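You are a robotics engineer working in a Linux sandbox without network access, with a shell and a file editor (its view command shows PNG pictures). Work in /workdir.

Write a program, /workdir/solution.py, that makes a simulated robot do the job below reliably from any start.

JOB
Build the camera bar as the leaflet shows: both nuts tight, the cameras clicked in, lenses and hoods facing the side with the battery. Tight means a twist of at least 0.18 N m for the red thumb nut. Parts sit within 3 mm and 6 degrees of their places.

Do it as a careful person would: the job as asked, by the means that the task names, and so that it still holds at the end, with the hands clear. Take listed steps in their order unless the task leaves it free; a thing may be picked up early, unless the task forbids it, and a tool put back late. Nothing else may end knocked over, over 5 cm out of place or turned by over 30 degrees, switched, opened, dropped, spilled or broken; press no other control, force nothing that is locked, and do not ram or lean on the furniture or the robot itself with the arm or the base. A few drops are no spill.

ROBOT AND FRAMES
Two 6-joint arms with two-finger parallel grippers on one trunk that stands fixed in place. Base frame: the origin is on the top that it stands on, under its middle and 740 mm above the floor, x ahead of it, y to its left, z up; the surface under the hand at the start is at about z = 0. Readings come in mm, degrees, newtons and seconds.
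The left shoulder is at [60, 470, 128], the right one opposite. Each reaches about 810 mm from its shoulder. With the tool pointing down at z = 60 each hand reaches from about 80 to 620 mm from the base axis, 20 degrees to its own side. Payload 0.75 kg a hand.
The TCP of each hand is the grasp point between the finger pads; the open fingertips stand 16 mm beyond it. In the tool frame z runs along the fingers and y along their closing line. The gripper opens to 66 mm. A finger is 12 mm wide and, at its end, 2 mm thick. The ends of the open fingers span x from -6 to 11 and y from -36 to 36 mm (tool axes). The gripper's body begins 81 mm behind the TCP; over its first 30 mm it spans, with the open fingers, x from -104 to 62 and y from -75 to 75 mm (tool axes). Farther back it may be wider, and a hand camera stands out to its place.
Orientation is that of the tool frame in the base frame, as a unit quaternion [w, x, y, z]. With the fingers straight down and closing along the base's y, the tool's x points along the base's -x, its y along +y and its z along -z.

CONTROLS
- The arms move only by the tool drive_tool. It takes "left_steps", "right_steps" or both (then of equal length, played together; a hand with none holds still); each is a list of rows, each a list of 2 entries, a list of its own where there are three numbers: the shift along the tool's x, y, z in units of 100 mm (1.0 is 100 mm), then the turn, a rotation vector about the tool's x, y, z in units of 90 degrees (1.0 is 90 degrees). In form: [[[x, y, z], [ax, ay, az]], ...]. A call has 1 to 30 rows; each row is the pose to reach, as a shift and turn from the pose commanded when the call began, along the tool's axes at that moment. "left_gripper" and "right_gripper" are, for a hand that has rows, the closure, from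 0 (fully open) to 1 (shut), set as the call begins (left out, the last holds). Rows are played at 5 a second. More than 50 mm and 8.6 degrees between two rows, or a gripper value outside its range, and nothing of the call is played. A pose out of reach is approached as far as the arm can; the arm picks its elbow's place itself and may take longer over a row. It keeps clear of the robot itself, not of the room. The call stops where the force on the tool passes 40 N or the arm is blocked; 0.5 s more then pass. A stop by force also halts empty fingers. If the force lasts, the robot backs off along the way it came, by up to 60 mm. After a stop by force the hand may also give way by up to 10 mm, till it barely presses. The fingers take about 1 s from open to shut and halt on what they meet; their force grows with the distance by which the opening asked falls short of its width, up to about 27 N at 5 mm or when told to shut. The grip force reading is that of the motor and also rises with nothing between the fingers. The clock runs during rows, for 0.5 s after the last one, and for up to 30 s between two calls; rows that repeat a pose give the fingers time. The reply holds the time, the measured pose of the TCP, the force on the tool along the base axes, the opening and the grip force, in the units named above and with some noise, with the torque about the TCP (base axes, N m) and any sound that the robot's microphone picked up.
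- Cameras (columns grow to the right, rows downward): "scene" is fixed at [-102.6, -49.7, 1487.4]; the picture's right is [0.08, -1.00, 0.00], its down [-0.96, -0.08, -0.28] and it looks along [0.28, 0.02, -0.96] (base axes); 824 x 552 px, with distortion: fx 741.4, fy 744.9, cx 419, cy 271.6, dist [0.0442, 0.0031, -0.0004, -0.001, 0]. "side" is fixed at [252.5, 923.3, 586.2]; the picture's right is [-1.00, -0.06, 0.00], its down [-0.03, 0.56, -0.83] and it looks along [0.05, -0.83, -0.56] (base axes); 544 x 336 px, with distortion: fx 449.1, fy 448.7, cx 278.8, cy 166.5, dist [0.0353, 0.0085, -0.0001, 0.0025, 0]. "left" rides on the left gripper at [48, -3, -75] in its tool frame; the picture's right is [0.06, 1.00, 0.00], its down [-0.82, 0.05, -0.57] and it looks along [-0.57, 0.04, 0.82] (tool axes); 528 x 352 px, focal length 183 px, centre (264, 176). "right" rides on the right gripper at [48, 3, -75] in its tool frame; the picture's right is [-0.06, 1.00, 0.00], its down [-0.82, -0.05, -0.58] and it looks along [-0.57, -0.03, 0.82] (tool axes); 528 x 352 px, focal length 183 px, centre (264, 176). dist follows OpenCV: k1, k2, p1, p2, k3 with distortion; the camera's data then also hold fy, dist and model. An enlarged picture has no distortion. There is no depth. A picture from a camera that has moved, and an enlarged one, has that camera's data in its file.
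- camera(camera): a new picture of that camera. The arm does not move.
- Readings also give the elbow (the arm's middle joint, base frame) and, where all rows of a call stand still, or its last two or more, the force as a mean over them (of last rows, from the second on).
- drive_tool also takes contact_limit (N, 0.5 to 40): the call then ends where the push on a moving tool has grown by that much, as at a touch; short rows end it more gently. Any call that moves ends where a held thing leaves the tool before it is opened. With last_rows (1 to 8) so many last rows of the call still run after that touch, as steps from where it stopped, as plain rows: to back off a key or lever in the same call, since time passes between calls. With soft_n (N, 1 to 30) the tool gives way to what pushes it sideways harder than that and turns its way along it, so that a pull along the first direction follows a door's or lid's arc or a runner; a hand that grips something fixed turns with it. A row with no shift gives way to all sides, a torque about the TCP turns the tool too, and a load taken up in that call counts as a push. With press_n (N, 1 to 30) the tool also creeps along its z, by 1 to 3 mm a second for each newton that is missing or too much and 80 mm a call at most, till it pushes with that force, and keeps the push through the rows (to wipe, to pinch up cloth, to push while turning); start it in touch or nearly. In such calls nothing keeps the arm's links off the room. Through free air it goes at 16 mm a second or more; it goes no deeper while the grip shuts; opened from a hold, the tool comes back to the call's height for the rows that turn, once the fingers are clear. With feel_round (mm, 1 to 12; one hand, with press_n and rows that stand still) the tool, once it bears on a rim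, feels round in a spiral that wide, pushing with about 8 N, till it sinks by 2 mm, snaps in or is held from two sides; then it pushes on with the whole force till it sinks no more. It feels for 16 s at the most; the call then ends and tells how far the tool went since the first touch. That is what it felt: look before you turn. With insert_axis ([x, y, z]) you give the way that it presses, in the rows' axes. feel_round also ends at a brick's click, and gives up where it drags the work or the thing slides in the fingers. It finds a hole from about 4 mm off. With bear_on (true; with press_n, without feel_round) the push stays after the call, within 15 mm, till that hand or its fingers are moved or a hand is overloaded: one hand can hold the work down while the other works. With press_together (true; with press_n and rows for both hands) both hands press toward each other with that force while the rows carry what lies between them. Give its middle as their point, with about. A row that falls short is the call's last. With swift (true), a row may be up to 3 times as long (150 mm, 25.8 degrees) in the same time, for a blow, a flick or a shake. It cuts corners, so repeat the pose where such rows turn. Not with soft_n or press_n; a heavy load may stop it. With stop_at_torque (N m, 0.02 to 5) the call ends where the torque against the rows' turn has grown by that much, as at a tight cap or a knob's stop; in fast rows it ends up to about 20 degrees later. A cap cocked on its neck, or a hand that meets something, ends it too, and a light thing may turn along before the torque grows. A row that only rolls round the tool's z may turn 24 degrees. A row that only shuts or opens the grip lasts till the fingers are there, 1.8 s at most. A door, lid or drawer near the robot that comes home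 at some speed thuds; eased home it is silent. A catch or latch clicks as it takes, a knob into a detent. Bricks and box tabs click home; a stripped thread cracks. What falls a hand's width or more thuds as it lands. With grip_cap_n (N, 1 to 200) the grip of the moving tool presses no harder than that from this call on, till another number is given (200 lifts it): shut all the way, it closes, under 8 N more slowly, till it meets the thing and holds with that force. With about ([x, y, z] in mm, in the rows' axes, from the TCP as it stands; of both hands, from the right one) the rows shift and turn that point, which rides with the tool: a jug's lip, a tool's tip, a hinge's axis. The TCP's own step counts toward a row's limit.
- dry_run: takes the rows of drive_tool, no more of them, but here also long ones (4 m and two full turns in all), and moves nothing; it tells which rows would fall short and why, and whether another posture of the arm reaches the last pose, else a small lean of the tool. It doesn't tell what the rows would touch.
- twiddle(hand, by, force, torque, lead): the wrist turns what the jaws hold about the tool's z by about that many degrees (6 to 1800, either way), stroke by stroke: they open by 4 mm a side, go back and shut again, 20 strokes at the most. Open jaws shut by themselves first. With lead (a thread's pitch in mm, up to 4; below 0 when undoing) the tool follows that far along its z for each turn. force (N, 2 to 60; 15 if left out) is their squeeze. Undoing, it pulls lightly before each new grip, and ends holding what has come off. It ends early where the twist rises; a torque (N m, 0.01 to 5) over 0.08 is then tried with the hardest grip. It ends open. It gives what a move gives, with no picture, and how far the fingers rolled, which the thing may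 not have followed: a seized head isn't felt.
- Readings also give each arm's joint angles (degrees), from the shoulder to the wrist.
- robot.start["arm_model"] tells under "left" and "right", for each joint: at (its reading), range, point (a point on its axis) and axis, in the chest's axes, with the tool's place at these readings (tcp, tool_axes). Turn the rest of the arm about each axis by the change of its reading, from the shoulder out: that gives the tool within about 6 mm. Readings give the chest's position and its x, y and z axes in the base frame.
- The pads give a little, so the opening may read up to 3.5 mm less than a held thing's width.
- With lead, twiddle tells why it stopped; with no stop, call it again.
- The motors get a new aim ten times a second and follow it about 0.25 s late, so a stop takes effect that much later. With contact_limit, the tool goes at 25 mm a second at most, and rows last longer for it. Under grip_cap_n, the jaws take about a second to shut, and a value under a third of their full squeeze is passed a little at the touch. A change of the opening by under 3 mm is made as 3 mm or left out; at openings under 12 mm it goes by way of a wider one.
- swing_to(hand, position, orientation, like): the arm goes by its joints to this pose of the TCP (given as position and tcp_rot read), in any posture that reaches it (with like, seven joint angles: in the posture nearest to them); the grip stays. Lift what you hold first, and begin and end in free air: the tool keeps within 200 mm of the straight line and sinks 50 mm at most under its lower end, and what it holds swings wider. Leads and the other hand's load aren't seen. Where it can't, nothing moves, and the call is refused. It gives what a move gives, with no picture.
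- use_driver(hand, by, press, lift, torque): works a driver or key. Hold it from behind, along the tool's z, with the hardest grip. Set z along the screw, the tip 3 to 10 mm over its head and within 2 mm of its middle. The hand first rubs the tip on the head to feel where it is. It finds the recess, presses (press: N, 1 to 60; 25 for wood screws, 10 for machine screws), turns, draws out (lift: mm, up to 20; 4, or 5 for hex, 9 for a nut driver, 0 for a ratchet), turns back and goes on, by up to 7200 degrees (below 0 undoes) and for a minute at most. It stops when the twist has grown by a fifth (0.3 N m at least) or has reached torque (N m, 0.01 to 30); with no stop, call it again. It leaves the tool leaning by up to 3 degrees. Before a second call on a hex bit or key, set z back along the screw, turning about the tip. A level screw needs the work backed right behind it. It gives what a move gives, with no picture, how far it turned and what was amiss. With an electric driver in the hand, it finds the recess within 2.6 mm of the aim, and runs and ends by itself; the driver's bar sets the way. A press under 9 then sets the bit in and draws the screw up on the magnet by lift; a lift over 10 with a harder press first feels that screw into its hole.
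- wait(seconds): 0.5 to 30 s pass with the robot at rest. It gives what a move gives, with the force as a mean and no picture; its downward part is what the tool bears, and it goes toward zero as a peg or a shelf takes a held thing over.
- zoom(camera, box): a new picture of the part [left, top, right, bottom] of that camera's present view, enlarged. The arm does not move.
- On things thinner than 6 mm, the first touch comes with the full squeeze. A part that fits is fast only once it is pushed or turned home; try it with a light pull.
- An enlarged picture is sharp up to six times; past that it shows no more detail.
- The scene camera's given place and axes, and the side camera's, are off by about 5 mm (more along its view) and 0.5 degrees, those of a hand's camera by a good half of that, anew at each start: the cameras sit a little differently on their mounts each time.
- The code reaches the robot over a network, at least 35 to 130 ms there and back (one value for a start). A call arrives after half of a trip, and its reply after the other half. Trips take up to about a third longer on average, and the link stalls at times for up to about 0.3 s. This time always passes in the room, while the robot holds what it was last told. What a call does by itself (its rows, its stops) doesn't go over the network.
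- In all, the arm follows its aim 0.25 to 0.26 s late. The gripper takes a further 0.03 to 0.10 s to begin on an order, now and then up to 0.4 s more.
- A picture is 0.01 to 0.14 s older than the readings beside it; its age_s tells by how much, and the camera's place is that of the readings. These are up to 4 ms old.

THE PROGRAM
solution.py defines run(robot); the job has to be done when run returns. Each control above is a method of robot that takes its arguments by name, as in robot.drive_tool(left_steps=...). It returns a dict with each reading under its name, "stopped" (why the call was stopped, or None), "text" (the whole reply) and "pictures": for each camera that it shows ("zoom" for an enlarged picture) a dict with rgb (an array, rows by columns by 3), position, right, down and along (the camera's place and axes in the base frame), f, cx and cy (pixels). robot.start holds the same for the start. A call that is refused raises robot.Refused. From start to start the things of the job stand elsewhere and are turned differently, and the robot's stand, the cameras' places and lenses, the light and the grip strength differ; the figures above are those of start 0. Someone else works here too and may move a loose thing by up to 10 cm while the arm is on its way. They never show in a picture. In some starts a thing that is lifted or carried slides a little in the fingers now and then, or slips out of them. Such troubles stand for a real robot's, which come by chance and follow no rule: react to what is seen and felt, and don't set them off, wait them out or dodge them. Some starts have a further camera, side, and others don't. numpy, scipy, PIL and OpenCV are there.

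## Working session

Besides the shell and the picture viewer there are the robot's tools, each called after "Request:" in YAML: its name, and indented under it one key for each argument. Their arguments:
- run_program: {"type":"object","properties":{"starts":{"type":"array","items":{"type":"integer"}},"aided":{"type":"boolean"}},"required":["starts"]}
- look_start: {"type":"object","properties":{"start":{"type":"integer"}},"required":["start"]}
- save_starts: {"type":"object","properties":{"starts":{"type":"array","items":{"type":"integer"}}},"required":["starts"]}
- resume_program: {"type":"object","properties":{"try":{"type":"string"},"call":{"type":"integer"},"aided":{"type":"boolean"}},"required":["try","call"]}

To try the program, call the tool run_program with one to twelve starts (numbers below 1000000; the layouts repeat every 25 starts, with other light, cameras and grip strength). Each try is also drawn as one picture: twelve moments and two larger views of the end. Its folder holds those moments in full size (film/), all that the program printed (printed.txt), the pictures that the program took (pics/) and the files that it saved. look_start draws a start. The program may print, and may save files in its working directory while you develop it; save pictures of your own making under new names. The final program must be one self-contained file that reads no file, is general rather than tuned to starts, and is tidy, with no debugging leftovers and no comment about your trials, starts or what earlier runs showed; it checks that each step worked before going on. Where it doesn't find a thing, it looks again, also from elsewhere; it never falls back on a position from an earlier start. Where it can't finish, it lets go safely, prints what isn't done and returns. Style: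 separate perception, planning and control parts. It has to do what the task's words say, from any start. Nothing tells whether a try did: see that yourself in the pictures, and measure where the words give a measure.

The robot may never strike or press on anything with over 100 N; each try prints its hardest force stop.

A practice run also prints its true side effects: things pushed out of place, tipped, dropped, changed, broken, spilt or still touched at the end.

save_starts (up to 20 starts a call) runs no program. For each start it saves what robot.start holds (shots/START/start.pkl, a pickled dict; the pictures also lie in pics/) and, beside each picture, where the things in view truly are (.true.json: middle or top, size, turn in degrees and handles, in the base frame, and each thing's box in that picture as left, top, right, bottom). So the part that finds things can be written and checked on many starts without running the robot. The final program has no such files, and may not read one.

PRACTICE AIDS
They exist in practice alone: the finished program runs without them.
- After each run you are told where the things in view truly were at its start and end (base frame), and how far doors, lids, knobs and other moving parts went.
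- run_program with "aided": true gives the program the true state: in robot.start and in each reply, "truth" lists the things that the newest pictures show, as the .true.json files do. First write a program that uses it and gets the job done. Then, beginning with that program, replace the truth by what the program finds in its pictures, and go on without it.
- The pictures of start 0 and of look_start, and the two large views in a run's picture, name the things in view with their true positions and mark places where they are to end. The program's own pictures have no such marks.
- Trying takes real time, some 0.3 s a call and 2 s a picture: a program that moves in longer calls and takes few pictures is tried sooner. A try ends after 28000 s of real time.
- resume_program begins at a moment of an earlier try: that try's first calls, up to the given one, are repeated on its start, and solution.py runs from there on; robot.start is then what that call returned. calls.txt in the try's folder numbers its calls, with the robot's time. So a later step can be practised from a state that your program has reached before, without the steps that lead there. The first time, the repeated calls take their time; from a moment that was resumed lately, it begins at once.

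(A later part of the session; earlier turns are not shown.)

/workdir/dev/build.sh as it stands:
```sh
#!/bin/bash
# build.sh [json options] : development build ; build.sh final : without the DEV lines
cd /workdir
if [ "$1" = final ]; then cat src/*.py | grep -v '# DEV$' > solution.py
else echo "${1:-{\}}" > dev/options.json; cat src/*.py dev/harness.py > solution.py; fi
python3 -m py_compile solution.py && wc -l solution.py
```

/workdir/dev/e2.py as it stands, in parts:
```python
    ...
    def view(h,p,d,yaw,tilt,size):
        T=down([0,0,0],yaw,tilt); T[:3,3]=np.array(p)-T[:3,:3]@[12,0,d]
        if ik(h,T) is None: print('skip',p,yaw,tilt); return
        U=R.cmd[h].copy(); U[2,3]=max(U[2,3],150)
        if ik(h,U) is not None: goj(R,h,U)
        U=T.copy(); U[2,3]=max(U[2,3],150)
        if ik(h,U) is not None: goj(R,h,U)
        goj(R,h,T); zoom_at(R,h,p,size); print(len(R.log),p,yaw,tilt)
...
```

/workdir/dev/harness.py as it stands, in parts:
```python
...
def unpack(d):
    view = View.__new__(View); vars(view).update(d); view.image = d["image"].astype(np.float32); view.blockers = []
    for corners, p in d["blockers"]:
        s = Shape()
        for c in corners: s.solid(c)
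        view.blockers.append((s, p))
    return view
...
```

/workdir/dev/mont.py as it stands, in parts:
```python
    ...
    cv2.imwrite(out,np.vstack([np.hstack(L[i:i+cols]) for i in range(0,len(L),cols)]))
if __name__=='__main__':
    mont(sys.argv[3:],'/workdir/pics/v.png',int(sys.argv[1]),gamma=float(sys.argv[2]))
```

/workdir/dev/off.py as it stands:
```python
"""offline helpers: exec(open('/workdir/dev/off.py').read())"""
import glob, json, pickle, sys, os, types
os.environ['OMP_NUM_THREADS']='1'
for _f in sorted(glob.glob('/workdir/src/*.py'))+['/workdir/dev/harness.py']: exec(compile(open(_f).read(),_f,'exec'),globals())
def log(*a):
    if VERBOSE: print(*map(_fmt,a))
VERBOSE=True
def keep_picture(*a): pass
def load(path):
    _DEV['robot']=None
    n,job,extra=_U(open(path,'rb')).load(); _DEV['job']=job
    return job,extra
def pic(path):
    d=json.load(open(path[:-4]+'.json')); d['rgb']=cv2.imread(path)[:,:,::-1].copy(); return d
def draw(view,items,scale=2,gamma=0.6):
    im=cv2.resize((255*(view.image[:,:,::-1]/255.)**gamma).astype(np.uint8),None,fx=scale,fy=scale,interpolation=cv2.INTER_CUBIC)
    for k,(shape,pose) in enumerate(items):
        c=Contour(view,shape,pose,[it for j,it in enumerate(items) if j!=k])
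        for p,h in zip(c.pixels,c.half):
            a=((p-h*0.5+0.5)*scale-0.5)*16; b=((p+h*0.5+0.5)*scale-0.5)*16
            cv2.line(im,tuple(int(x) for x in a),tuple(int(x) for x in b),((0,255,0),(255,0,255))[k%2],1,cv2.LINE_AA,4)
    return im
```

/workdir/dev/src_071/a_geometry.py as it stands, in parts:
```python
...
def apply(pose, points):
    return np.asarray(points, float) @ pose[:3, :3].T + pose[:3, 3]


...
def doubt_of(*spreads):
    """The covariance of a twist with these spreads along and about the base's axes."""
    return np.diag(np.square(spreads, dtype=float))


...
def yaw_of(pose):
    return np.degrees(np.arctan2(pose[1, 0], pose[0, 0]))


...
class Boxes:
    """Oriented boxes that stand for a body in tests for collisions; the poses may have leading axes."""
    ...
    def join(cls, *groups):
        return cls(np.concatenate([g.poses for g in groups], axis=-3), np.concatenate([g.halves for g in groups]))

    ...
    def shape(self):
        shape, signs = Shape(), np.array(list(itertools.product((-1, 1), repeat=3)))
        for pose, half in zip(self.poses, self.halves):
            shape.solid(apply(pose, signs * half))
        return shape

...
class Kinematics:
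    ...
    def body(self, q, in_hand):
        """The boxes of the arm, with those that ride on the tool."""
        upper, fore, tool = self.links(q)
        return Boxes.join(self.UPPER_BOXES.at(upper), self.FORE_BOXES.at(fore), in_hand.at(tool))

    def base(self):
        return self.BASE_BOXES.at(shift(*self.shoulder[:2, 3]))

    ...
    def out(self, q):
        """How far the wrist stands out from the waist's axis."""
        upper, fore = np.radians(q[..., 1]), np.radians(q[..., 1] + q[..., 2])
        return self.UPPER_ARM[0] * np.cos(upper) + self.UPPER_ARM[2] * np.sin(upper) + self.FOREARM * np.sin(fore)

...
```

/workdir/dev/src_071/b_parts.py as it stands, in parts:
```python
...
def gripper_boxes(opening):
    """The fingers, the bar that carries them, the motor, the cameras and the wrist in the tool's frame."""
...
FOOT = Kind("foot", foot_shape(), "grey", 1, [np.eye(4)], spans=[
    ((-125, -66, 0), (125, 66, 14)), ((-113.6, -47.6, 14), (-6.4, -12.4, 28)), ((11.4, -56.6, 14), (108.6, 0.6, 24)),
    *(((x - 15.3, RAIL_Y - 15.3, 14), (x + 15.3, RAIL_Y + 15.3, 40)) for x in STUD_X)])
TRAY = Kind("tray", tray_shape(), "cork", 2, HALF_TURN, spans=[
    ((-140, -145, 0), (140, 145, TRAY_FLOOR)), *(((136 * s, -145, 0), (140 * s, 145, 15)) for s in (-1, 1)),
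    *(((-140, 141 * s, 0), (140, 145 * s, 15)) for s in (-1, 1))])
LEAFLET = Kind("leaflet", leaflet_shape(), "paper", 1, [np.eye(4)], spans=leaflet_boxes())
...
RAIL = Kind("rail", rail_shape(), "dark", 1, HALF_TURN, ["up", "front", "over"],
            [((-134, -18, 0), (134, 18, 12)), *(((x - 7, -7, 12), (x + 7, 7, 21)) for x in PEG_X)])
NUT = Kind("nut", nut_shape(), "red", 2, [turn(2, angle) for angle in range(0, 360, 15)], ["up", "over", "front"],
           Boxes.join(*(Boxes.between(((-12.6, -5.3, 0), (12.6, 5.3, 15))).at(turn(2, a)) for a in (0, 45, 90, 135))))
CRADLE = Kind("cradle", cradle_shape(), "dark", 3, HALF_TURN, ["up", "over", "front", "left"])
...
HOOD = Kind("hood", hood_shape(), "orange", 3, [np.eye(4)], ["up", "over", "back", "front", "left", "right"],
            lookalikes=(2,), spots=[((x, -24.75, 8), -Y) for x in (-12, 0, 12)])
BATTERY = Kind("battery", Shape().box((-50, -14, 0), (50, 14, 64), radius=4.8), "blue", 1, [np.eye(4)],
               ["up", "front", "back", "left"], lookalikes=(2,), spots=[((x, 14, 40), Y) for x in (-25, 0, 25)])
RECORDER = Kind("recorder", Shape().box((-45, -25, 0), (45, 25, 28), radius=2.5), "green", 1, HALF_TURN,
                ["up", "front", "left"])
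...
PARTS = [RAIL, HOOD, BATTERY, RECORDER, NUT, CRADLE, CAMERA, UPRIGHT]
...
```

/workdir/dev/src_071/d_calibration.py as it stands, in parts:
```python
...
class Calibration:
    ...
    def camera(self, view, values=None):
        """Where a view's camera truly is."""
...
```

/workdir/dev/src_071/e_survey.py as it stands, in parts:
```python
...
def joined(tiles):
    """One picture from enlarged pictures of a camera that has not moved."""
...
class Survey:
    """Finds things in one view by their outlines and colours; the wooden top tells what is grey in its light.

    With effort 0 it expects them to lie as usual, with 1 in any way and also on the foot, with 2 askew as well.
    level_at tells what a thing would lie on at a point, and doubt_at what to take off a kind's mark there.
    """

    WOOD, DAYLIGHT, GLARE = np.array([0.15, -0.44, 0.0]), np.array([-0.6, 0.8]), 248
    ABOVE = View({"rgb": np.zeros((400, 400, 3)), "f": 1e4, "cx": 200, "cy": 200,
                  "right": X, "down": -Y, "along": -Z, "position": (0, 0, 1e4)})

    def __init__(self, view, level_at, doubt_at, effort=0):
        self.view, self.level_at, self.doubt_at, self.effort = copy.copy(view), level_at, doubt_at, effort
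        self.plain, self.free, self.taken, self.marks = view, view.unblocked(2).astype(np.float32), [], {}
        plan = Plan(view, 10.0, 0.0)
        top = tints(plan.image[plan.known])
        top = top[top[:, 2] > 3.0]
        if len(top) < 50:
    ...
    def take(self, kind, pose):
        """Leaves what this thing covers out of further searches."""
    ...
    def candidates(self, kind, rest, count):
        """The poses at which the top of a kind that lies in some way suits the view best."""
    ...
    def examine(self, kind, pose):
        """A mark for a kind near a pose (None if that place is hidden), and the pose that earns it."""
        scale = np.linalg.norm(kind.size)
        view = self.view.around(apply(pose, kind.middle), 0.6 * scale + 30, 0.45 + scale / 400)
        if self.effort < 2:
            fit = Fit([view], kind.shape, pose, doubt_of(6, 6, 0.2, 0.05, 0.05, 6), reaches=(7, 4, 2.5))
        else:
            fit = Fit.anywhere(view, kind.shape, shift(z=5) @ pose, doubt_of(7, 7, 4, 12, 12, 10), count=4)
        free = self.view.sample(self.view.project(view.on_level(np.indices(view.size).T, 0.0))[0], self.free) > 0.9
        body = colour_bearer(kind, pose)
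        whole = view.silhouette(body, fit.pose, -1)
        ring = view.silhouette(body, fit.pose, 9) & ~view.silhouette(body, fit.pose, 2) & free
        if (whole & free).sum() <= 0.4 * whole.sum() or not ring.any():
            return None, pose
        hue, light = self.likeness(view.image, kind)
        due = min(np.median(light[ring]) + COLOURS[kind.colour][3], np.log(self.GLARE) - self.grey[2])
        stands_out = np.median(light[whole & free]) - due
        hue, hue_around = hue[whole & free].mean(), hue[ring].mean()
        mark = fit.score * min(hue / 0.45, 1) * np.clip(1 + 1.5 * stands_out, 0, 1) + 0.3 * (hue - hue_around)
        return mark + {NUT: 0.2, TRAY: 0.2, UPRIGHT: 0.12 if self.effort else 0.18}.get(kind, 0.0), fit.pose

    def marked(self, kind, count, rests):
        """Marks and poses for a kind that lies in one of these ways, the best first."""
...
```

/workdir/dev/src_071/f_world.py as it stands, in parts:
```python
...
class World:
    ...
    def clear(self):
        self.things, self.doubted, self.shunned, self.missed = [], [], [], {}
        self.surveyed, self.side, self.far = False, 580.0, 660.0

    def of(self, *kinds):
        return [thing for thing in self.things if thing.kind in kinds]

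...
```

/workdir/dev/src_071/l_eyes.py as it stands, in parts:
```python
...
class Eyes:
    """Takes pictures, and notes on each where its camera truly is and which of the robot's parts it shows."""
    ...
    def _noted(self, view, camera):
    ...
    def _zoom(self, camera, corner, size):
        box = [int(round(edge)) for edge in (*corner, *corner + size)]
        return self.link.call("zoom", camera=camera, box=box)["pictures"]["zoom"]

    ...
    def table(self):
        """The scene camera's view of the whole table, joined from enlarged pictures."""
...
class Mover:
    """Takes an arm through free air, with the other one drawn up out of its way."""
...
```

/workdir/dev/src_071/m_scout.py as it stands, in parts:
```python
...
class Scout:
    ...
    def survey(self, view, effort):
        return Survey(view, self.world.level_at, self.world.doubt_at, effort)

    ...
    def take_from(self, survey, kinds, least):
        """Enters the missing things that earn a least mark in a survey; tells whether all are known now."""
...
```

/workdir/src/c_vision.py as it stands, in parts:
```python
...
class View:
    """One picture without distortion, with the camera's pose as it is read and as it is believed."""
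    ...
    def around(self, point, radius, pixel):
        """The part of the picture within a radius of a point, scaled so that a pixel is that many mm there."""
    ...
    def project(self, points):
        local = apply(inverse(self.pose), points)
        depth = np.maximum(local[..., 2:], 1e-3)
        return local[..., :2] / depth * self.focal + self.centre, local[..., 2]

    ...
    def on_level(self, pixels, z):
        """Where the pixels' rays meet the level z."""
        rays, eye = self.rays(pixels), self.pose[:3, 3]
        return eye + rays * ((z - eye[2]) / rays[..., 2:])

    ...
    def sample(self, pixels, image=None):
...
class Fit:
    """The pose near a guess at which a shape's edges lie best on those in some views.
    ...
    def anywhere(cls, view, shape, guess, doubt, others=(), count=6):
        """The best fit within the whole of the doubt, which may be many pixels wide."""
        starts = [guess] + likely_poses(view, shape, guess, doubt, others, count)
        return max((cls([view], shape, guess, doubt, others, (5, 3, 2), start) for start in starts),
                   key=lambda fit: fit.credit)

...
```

View /workdir/pics/v.png

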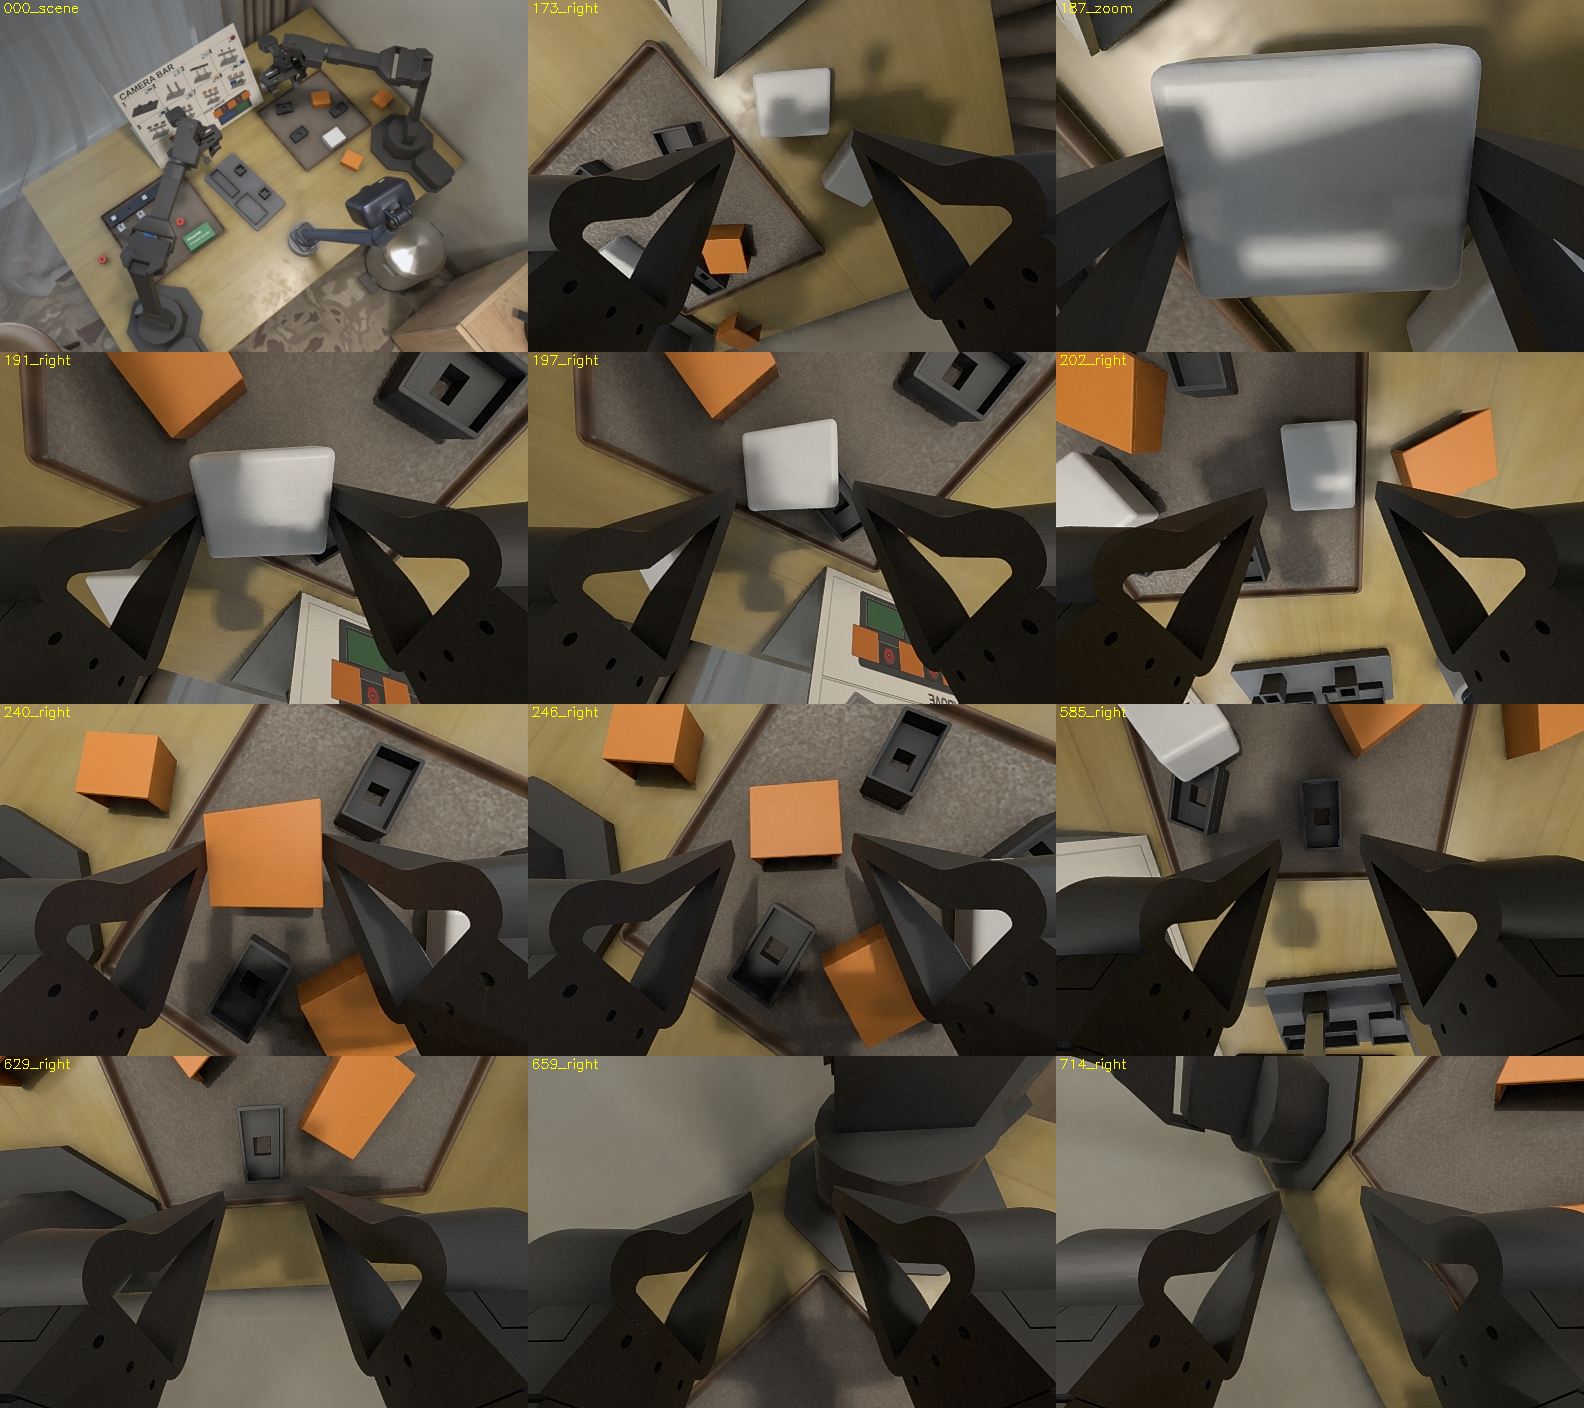

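```bash
cd /workdir && export OMP_NUM_THREADS=1 && ls runs/071_start434/pics/*.png | xargs -n1 basename | sort -n | awk -F_ '$1>=119 && $1<=175' | tr '\n' ' '; ls -d runs/*start409 runs/*start309; cat > dev/s434.py <<'EOF'
exec(open('/workdir/dev/off.py').read())
run='runs/071_start434'
other=glob.glob('runs/*start409')[0]
st=sorted(glob.glob(other+'/state/*.pkl'),key=lambda p:int(os.path.basename(p)[:-4]))[0]
job,_=load(st); w=job.world
tiles=[pic(p) for p in sorted(glob.glob(run+'/pics/1[23]?_zoom.png')) if 123<=int(os.path.basename(p)[:3])<=135]
print([round(t['f']) for t in tiles])
v=View(joined(tiles)); job.scout.calibration.values[36:42]=0
v=job.scout.eyes._noted(v,'scene')
w.clear()
s=job.scout.survey(v,0)
job.scout.take_from(s,[FOOT,TRAY]+PARTS,0.76)
print([(round(m,2),apply(p,CRADLE.middle).round()) for m,p in s.marks[CRADLE]])
a=v.around(np.array([330.,-290,10]),220,0.5)
im=draw(a,[(t.kind.shape,t.pose) for t in w.things],1)
fr=s.view.sample(s.view.project(a.on_level(np.indices(a.size).T,0.0))[0],s.free)
im[fr<0.5]=im[fr<0.5]//2+np.uint8([60,0,0])
cv2.imwrite('pics/v.png',im)
EOF
python3 dev/s434.py
```

```text
119_zoom.png 122_zoom.png 123_zoom.png 125_zoom.png 126_zoom.png 127_zoom.png 128_zoom.png 129_zoom.png 130_zoom.png 131_zoom.png 132_zoom.png 133_zoom.png 134_zoom.png 135_zoom.png 140_right.png 144_right.png 147_right.png 154_left.png 157_left.png 161_left.png 169_right.png 173_right.png 174_zoom.png runs/056_start309
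runs/057_start309
runs/059_start409
[2258, 2256, 2267, 2269, 2262, 2253, 2260, 2262, 2261, 2253, 2264, 2270]
  leaflet 0.85 [480.74 12.31 11.89]
  found foot 1.10 [258.1 50.98 20.12] [-0 0 1]
  found tray 1.20 [324.8 -294.92 7.05] [0 -0 1]
  found tray 1.00 [324.53 317.63 7.09] [0 0 1]
  found rail 0.96 [429.55 317.88 14.54] [0 -0 1]
  found hood 1.02 [363.59 -356.08 17.51] [-0 -0 1]
  found hood 1.01 [124.47 -290.3 13.5] [0 -0 1]
  found battery 1.00 [280.42 380.46 36.01] [0 0 1]
  found recorder 1.05 [218.72 252.98 18] [-0 0 1]
  found nut 0.98 [296.26 272.71 11.5] [0 -0 1]
  found camera 1.08 [533.46 -258.6 14.02] [0 1 0]
  found camera 1.07 [555.04 -350.08 14.02] [-0 1 -0]
  found camera 0.95 [221.39 -295.21 18.02] [-0 1 0]
  found upright 0.99 [356.29 353.48 67] [0 0 1]
  found hood 0.89 [233.91 -525.41 13.5] [-0 -0 1]
  found cradle 0.91 [306.08 -214.18 14.02] [-0 -0 1]
  found cradle 0.91 [295.66 -381.13 14.02] [-0 -0 1]
  found cradle 0.89 [414.09 -236.93 14.03] [-0 -0 1]
  found upright 0.89 [356.42 418.69 67] [-0 -0 1]
   wall 0 666 0.51 0.46 0.72
   wall 0 614 0.44 0.36 0.66
   lenses [-0.01 -0 -0.01]
   lenses [-0.01 -0 -0.01]
   lenses [-0.01 -0 -0.01]
   lenses [-0.01 -0 -0.01]
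   lenses [-0.01 -0 -0]
   lenses [-0.01 -0.01 -0.01]
[(np.float64(0.91), array([ 306., -214.,   14.])), (np.float64(0.91), array([ 296., -381.,   14.])), (np.float64(0.89), array([ 414., -237.,   14.])), (np.float64(0.42), array([ 549., -268.,   10.])), (np.float64(0.39), array([ 564., -359.,   10.])), (np.float64(0.29), array([ 519., -250.,   10.])), (np.float64(0.24), array([  12., -195.,   10.])), (np.float64(0.23), array([ 544., -332.,   10.]))]
```

View /workdir/pics/v.png

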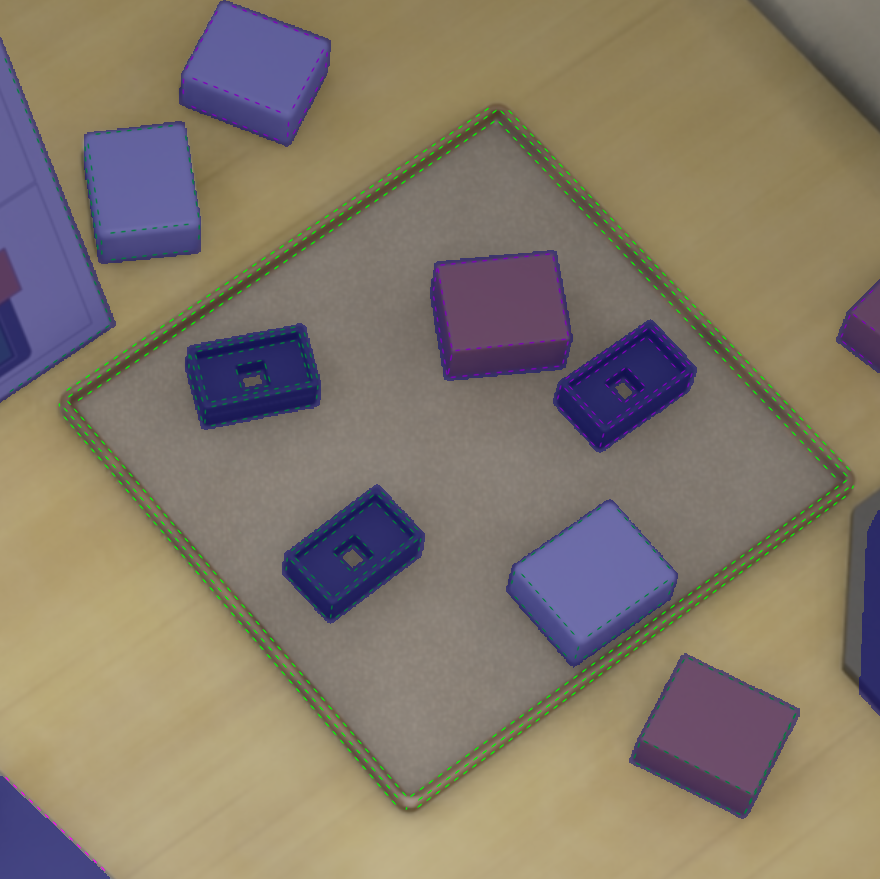

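```bash
cd /workdir && dev/build.sh '{"stop":"upright"}'
```

```text
3383 solution.py
```

Request:
run_program:
  starts: [434]

```text
start 434: the program ran to its end; ended at 227 s after 133 calls; force stops 0; side effects: none; picture: runs/072_start434/film.png
truly, at the start (base frame, mm): camera bar foot middle [243.0, 49.0, 20.0], turned -173.0 degrees; upright middle [340.0, 415.0, 67.0], turned -90.0 degrees; upright middle [340.0, 350.0, 67.0], turned -90.0 degrees; camera rail middle [412.0, 315.0, 15.0], turned -90.0 degrees; camera cradle middle [291.0, -214.0, 14.0], turned 92.0 degrees; sun hood middle [220.0, -524.0, 14.0], turned 99.0 degrees; camera cradle middle [398.0, -236.0, 14.0], turned -115.0 degrees; sun hood middle [348.0, -355.0, 18.0], turned 59.0 degrees; camera cradle middle [281.0, -380.0, 14.0], turned 89.0 degrees; sun hood middle [111.0, -291.0, 14.0], turned 24.0 degrees; bar battery middle [264.0, 377.0, 36.0], turned -111.0 degrees; green recorder middle [203.0, 250.0, 18.0], turned -92.0 degrees; red thumb nut middle [280.0, 270.0, 12.0], turned 17.0 degrees; red thumb nut middle [326.0, 519.0, 8.0], turned -85.0 degrees; bar camera middle [537.0, -347.0, 14.0], turned 118.0 degrees; bar camera middle [516.0, -257.0, 14.0], turned 60.0 degrees
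truly, at the end (base frame, mm): camera bar foot middle [243.0, 49.0, 20.0], turned -173.0 degrees; upright middle [340.0, 415.0, 67.0], turned -90.0 degrees; upright middle [340.0, 350.0, 67.0], turned -90.0 degrees; camera rail middle [412.0, 315.0, 15.0], turned -90.0 degrees; camera cradle middle [291.0, -214.0, 14.0], turned 92.0 degrees; sun hood middle [220.0, -524.0, 14.0], turned 99.0 degrees; camera cradle middle [398.0, -236.0, 14.0], turned -115.0 degrees; sun hood middle [348.0, -355.0, 18.0], turned 59.0 degrees; camera cradle middle [281.0, -380.0, 14.0], turned 89.0 degrees; sun hood middle [111.0, -291.0, 14.0], turned 24.0 degrees; bar battery middle [264.0, 377.0, 36.0], turned -111.0 degrees; green recorder middle [203.0, 250.0, 18.0], turned -92.0 degrees; red thumb nut middle [280.0, 270.0, 12.0], turned 17.0 degrees; red thumb nut middle [326.0, 519.0, 8.0], turned -85.0 degrees; bar camera middle [537.0, -347.0, 14.0], turned 118.0 degrees; bar camera middle [516.0, -257.0, 14.0], turned 60.0 degrees
```

```bash
cd /workdir && grep -n "found\|leaflet\|calibration" runs/072_start434/log.txt | cut -c1-330
```

```text
3:  16   leaflet 0.85 [480.81 12.2 11.84]
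4:  16   found foot 1.10 [258.06 51.02 20.13] [-0 0 1]
43: 100 calibration [True, True] 0.83 0.82 (0.02 0.00) [-0.07 -0.05 -0.56 0.25 0.93 1.93 -0.29 0.99 1.93 0.06 -0 0.02 0.41 1.02 0.9 0.08 0.45 -0 -0.79 -0.45 -0.24 3.05 -0.24 1.61 -0.37 2.69 -1.12 -0.26 -0.06 -0.02 -0.04 -0.39 0.39 0.09 0.53 -0.01 -0.61 -1.74 -3.07 -0.07 0.54 0.2 -15.2 -0.78 0.29]
44: 112   leaflet 0.85 [466.11 12.01 6.34]
45: 112   found tray 1.22 [309.53 -293.32 6.96] [-0 0 1]
46: 112   found tray 1.05 [307.85 316.07 7.03] [0 -0 1]
47: 112   found rail 0.98 [411.72 316.51 14.51] [-0 -0 1]
48: 112   found hood 1.02 [349.02 -354.25 17.49] [-0 -0 1]
49: 112   found hood 1.01 [111.36 -290.53 13.49] [0 -0 1]
50: 112   found battery 1.01 [263.75 378.26 36] [0 0 1]
51: 112   found recorder 1.04 [202.91 251.16 17.98] [0 0 1]
52: 112   found nut 0.99 [279.78 271.01 11.5] [0 -0 1]
53: 112   found cradle 0.94 [291.39 -213.36 14.01] [-0 -0 1]
54: 112   found camera 1.10 [516.72 -256.02 14] [-0 1 0]
55: 112   found camera 1.08 [538.41 -346.82 14] [-0 1 -0]
56: 112   found camera 0.96 [207.62 -294.66 18.01] [-0 1 0]
57: 112   found upright 1.00 [339.76 351.68 67] [0 -0 1]
58: 112   found upright 0.92 [339.87 416.55 67] [0 -0 1]
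59: 112   found hood 0.89 [220.98 -523.95 13.49] [-0 -0 1]
69: 116   found cradle 0.78 [283.6 -379.65 14] [0 0 1]
71: 119   found cradle 0.78 [399.55 -234.81 13.99] [0 -0 -1]
77: 133   found nut 1.03 [326.26 520.1 7.5] [-0 0 1]
```

```bash
cd /workdir && export OMP_NUM_THREADS=1 && cat > dev/s434.py <<'EOF'
exec(open('/workdir/dev/off.py').read())
run='runs/072_start434'
job,_=load(run+'/state/133.pkl'); w=job.world
v=unpack(pickle.load(open(glob.glob(run+'/dumps/*table.pkl')[0],'rb'))['views'][0])
w.things=w.of(FOOT)
s=job.scout.survey(v,0); VERBOSE=False
job.scout.take_from(s,[TRAY,RAIL,HOOD,BATTERY,RECORDER,NUT],0.76)
ims=[]
for p in s.candidates(CRADLE,'up',8):
    m,q=s.examine(CRADLE,p)
    print(apply(p,CRADLE.middle).round(1),round(yaw_of(p)),m,apply(q,CRADLE.middle).round(1),round(yaw_of(q)))
    a=v.around(apply(p,CRADLE.middle),50,0.5)
    if len(ims)<4: ims.append(np.vstack([cv2.resize(draw(a,[(CRADLE.shape,x)],2),(400,400)) for x in (p,q)]))
cv2.imwrite('pics/v.png',np.hstack(ims))
EOF
python3 dev/s434.py
```

```text
[ 533.  -264.8   10. ] 61 0.4070013501433518 [ 532.5 -265.3   10. ] 57
[ 289.3 -211.3   14. ] 92 0.9357423053369788 [ 291.4 -213.4   14. ] 92
[ 545.  -356.9   10. ] 31 0.35701679898352406 [ 544.1 -357.6   10. ] 29
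[ 279.3 -375.1   14. ] 92 0.7127923014567634 [ 281.7 -376.5   14. ] 89
[ 395.2 -231.3   14. ] 71 0.6421383827083484 [ 397.3 -234.6   14. ] 70
[ 499.  -246.8   10. ] 71 0.3104484377282043 [ 495.5 -245.5   10. ] 67
[  -1.7 -198.7   10. ] 92 0.225048421362032 [  -0.3 -197.8   10. ] 91
[ 529.  -330.9   10. ] 31 0.2490093297158434 [ 528.9 -328.5   10. ] 25
```

View /workdir/pics/v.png

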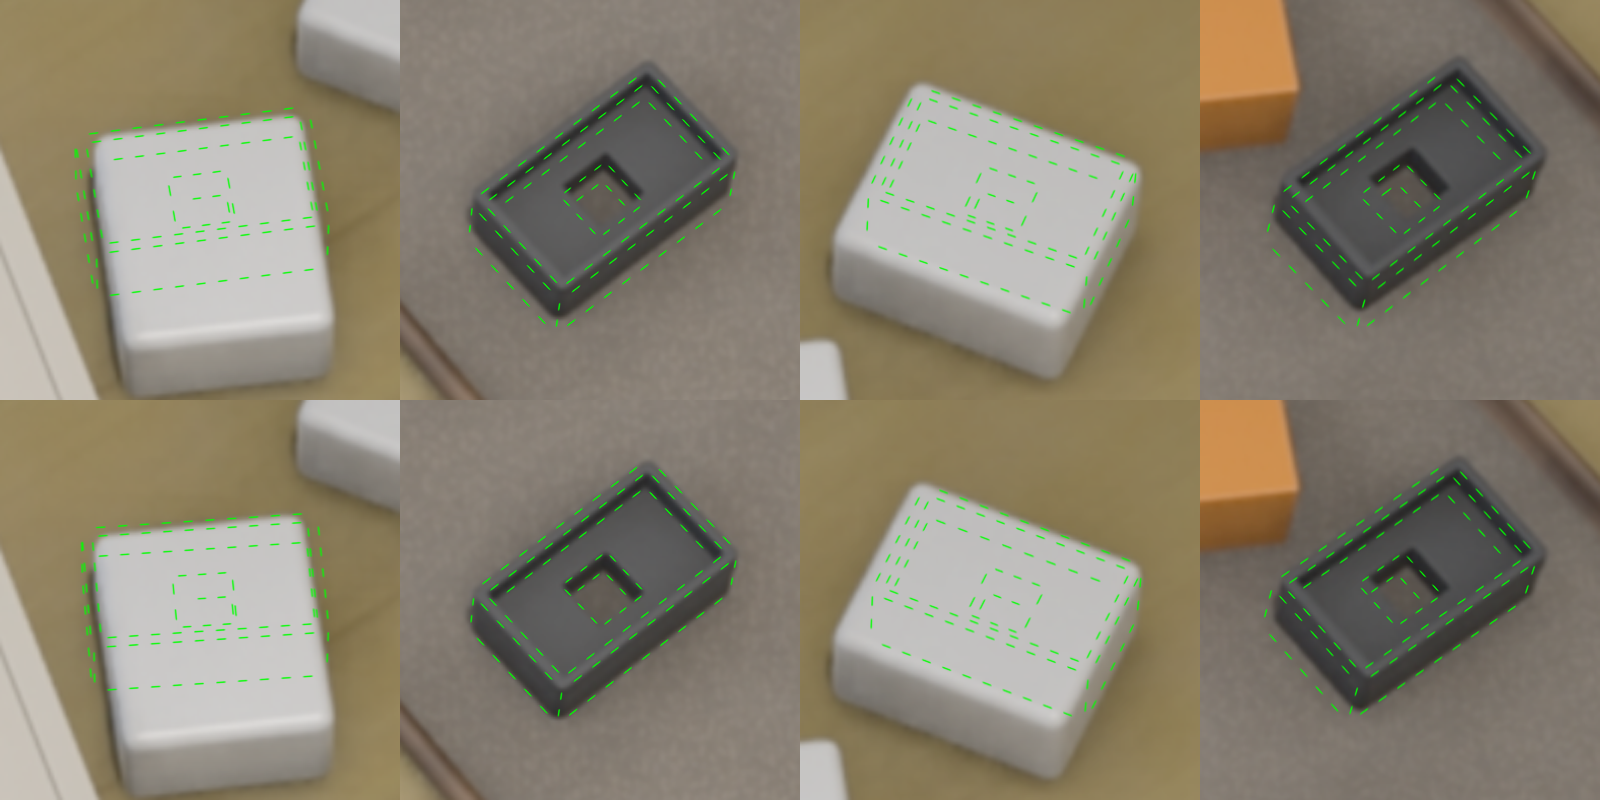

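```bash
cd /workdir && export OMP_NUM_THREADS=1 && cat > dev/evalsurvey.py <<'EOF'
exec(open('/workdir/dev/off.py').read())
import time, inspect, textwrap
VERBOSE=False
def first_state(run):
    return sorted(glob.glob(run+'/state/*.pkl'),key=lambda p:int(os.path.basename(p)[:-4]))[0]
def table_views(run):
    fs=sorted(glob.glob(run+'/pics/*zoom.json'),key=lambda p:int(os.path.basename(p).split('_')[0])); groups=[]; last=None
    for f in fs:
        d=json.load(open(f)); n=int(os.path.basename(f).split('_')[0])
        if d['position'][2]<900: continue
        if last and n==last[0]+1 and abs(d['f']/last[1]-1)<0.03: groups[-1].append(f[:-5]+'.png')
        else: groups.append([f[:-5]+'.png'])
        last=(n,d['f'])
    return [g for g in groups if len(g)>3]
src=open('/workdir/src/e_survey.py').read()
def variant(old,new):
    assert old in src
    g=dict(globals()); exec(src.replace(old,new),g); return g['Survey']
OLD="Fit([view], kind.shape, pose, doubt_of(6, 6, 0.2, 0.05, 0.05, 6), reaches=(7, 4, 2.5))"
if __name__=='__main__':
  V={'old':Survey,'any':variant(OLD,"Fit.anywhere(view, kind.shape, pose, doubt_of(5, 5, 0.2, 0.05, 0.05, 6), count=3)")}
  for run in sys.argv[1:]:
    try:
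        job,_=load(first_state(run)); w=job.world
        vars(w).setdefault('missed',{}); w.missed={}; w.doubted=[]
        g=table_views(run)[1]
    except Exception as e: print(run,e); continue
    v=View(joined([pic(p) for p in g])); v.camera='scene'; v.pose=job.scout.calibration.camera(v)
    bodies=[b for a in job.arms.values() for b in (a.kinematics.body(Mover.PARKED[a.hand],gripper_boxes(66)),a.kinematics.base())]
    v.blockers=[(Boxes.join(*bodies).shape(),np.eye(4)),(Eyes.MAST_FOOT,np.eye(4))]
    for name,S in V.items():
        t0=time.time(); s=S(v,w.level_at,w.doubt_at,0); out=[]
        for t in w.of(FOOT,TRAY,LEAFLET): s.take(t.kind,t.pose)
        for k in PARTS:
            m=s.marked(k,k.count,list(k.rests)[:k.usual])
            tr=[max([x for x,p in m if np.linalg.norm((apply(p,k.middle)-t.middle)[:2])<12],default=0) for t in w.of(k)]
            fa=max([x for x,p in m if all(np.linalg.norm((apply(p,k.middle)-t.middle)[:2])>0.5*k.size.max() for t in w.of(k))],default=0)
            out.append('%s %s /%d'%(k.name[:3],','.join('%d'%(100*x) for x in tr),100*fa))
        print(run[5:],name,' | '.join(out),'%.0fs'%(time.time()-t0),flush=True)
EOF
(timeout 570 python3 dev/evalsurvey.py runs/072_start434 runs/059_start* > /tmp/a.txt 2>&1 &) ; timeout 570 python3 dev/evalsurvey.py runs/061_start* > /tmp/b.txt 2>&1; sleep 5; cat /tmp/a.txt /tmp/b.txt
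```

```text
runs/061_start412 list index out of range
runs/061_start413 list index out of range
runs/061_start414 list index out of range
runs/061_start415 list index out of range
runs/061_start416 list index out of range
runs/061_start417 list index out of range
runs/061_start418 list index out of range
runs/061_start419 list index out of range
runs/061_start420 list index out of range
runs/061_start421 list index out of range
runs/061_start422 list index out of range
runs/061_start423 list index out of range
```

```bash
cd /workdir && cat /tmp/a.txt; for r in runs/047_start19 runs/051_start107 runs/059_start409 runs/061_start412 runs/068_start911 runs/071_start428; do echo $r $(ls $r/pics 2>/dev/null | wc -l) $(ls $r/state 2>/dev/null| wc -l); done; ls shots | wc -l; ls runs/*/dumps/*table* | wc -l; ls dev | tr '\n' ' '
```

```text
072_start434 old rai 98 /46 | hoo 101,101,89 /21 | bat 100 /30 | rec 103 /14 | nut 98,0 /34 | cra 94,71,64 /41 | cam 109,108,96 /40 | upr 99,90 /53 7s
runs/047_start19 0 32
runs/051_start107 0 13
runs/059_start409 0 6
runs/061_start412 0 13
runs/068_start911 942 37
runs/071_start428 760 0
94
28
a.txt b.txt bad1.pkl bad2.pkl build.sh calib.pkl calvals.pkl data.py e1.py e2.py e3.py e4.py e5.py e6.py ed.py evalsurvey.py explib.py final_053.py final_071.py harness.py lagfit.py landings.py mem1.py mem2.py mis.sh mont.py off.py options.json parts0.py plansim.py replies.py rows0.pkl rows31.pkl s1.py s10.py s2.py s3.py s4.py s40.py s41.py s42.py s434.py s5.py s6.py s60.py s61.py s62.py s7.py s8.py s9.py s_stretch.py s_stretch2.py show.sh src_021 src_030 src_034 src_035 src_039 src_041 src_045 src_046 src_051 src_053 src_056 src_058 src_061 src_068 src_071 t1.py t10.py t11.py t12.py t13.py t14.py t15.py t16.py t17.py t18.py t19.py t2.py t20.py t21.py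 t22.py t23.py t24.py t25.py t26.py t27.py t28.py t29.py t3.py t30.py t31.py t32.py t33.py t34.py t35.py t36.py t37.py t38.py t39.py t4.py t40.py t41.py t42.py t43.py t44.py t45.py t46.py t47.py t48.py t5.py t5b.py t6.py t60.py t61.py t62.py t7.py t8.py t9.py util.py world0.pkl world26.pkl world27.pkl world28.pkl world29.pkl world30.pkl world31.pkl world32.pkl world33.pkl world34.pkl world35.pkl world36.pkl 
```

```bash
cd /workdir && export OMP_NUM_THREADS=1 && ls -d runs/*/dumps/*table* | tr '\n' ' '; for r in runs/*; do n=$(ls $r/pics 2>/dev/null | wc -l); [ $n -gt 40 ] && echo -n "${r#runs/} "; done; cat /tmp/a.txt
```

```text
runs/038_start26/dumps/0203_table.pkl runs/038_start26/dumps/0315_table.pkl runs/038_start26/dumps/0394_table.pkl runs/038_start27/dumps/0175_table.pkl runs/038_start27/dumps/0298_table.pkl runs/038_start27/dumps/0364_table.pkl runs/038_start28/dumps/0190_table.pkl runs/038_start28/dumps/0308_table.pkl runs/038_start28/dumps/0387_table.pkl runs/038_start30/dumps/0172_table.pkl runs/038_start30/dumps/0276_table.pkl runs/038_start30/dumps/0385_table.pkl runs/038_start32/dumps/0174_table.pkl runs/038_start32/dumps/0286_table.pkl runs/038_start32/dumps/0394_table.pkl runs/068_start1002/dumps/0115_table.pkl runs/068_start901/dumps/0115_table.pkl runs/068_start908/dumps/0105_table.pkl runs/068_start911/dumps/0107_table.pkl runs/068_start915/dumps/0112_table.pkl runs/068_start917/dumps/0113_table.pkl runs/068_start921/dumps/0109_table.pkl runs/068_start925/dumps/0111_table.pkl runs/068_start935/dumps/0110_table.pkl runs/068_start964/dumps/0106_table.pkl runs/068_start977/dumps/0108_table.pkl runs/068_start987/dumps/0110_table.pkl runs/072_start434/dumps/0112_table.pkl 063_start421 068_start1002 068_start901 068_start908 068_start911 068_start915 068_start917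 068_start921 068_start925 068_start935 068_start964 068_start977 068_start987 069_start911 070_start935 071_start428 071_start429 071_start430 071_start431 071_start432 071_start434 071_start438 071_start441 071_start443 071_start444 071_start447 071_start449 072_start434 072_start434 old rai 98 /46 | hoo 101,101,89 /21 | bat 100 /30 | rec 103 /14 | nut 98,0 /34 | cra 94,71,64 /41 | cam 109,108,96 /40 | upr 99,90 /53 7s
```

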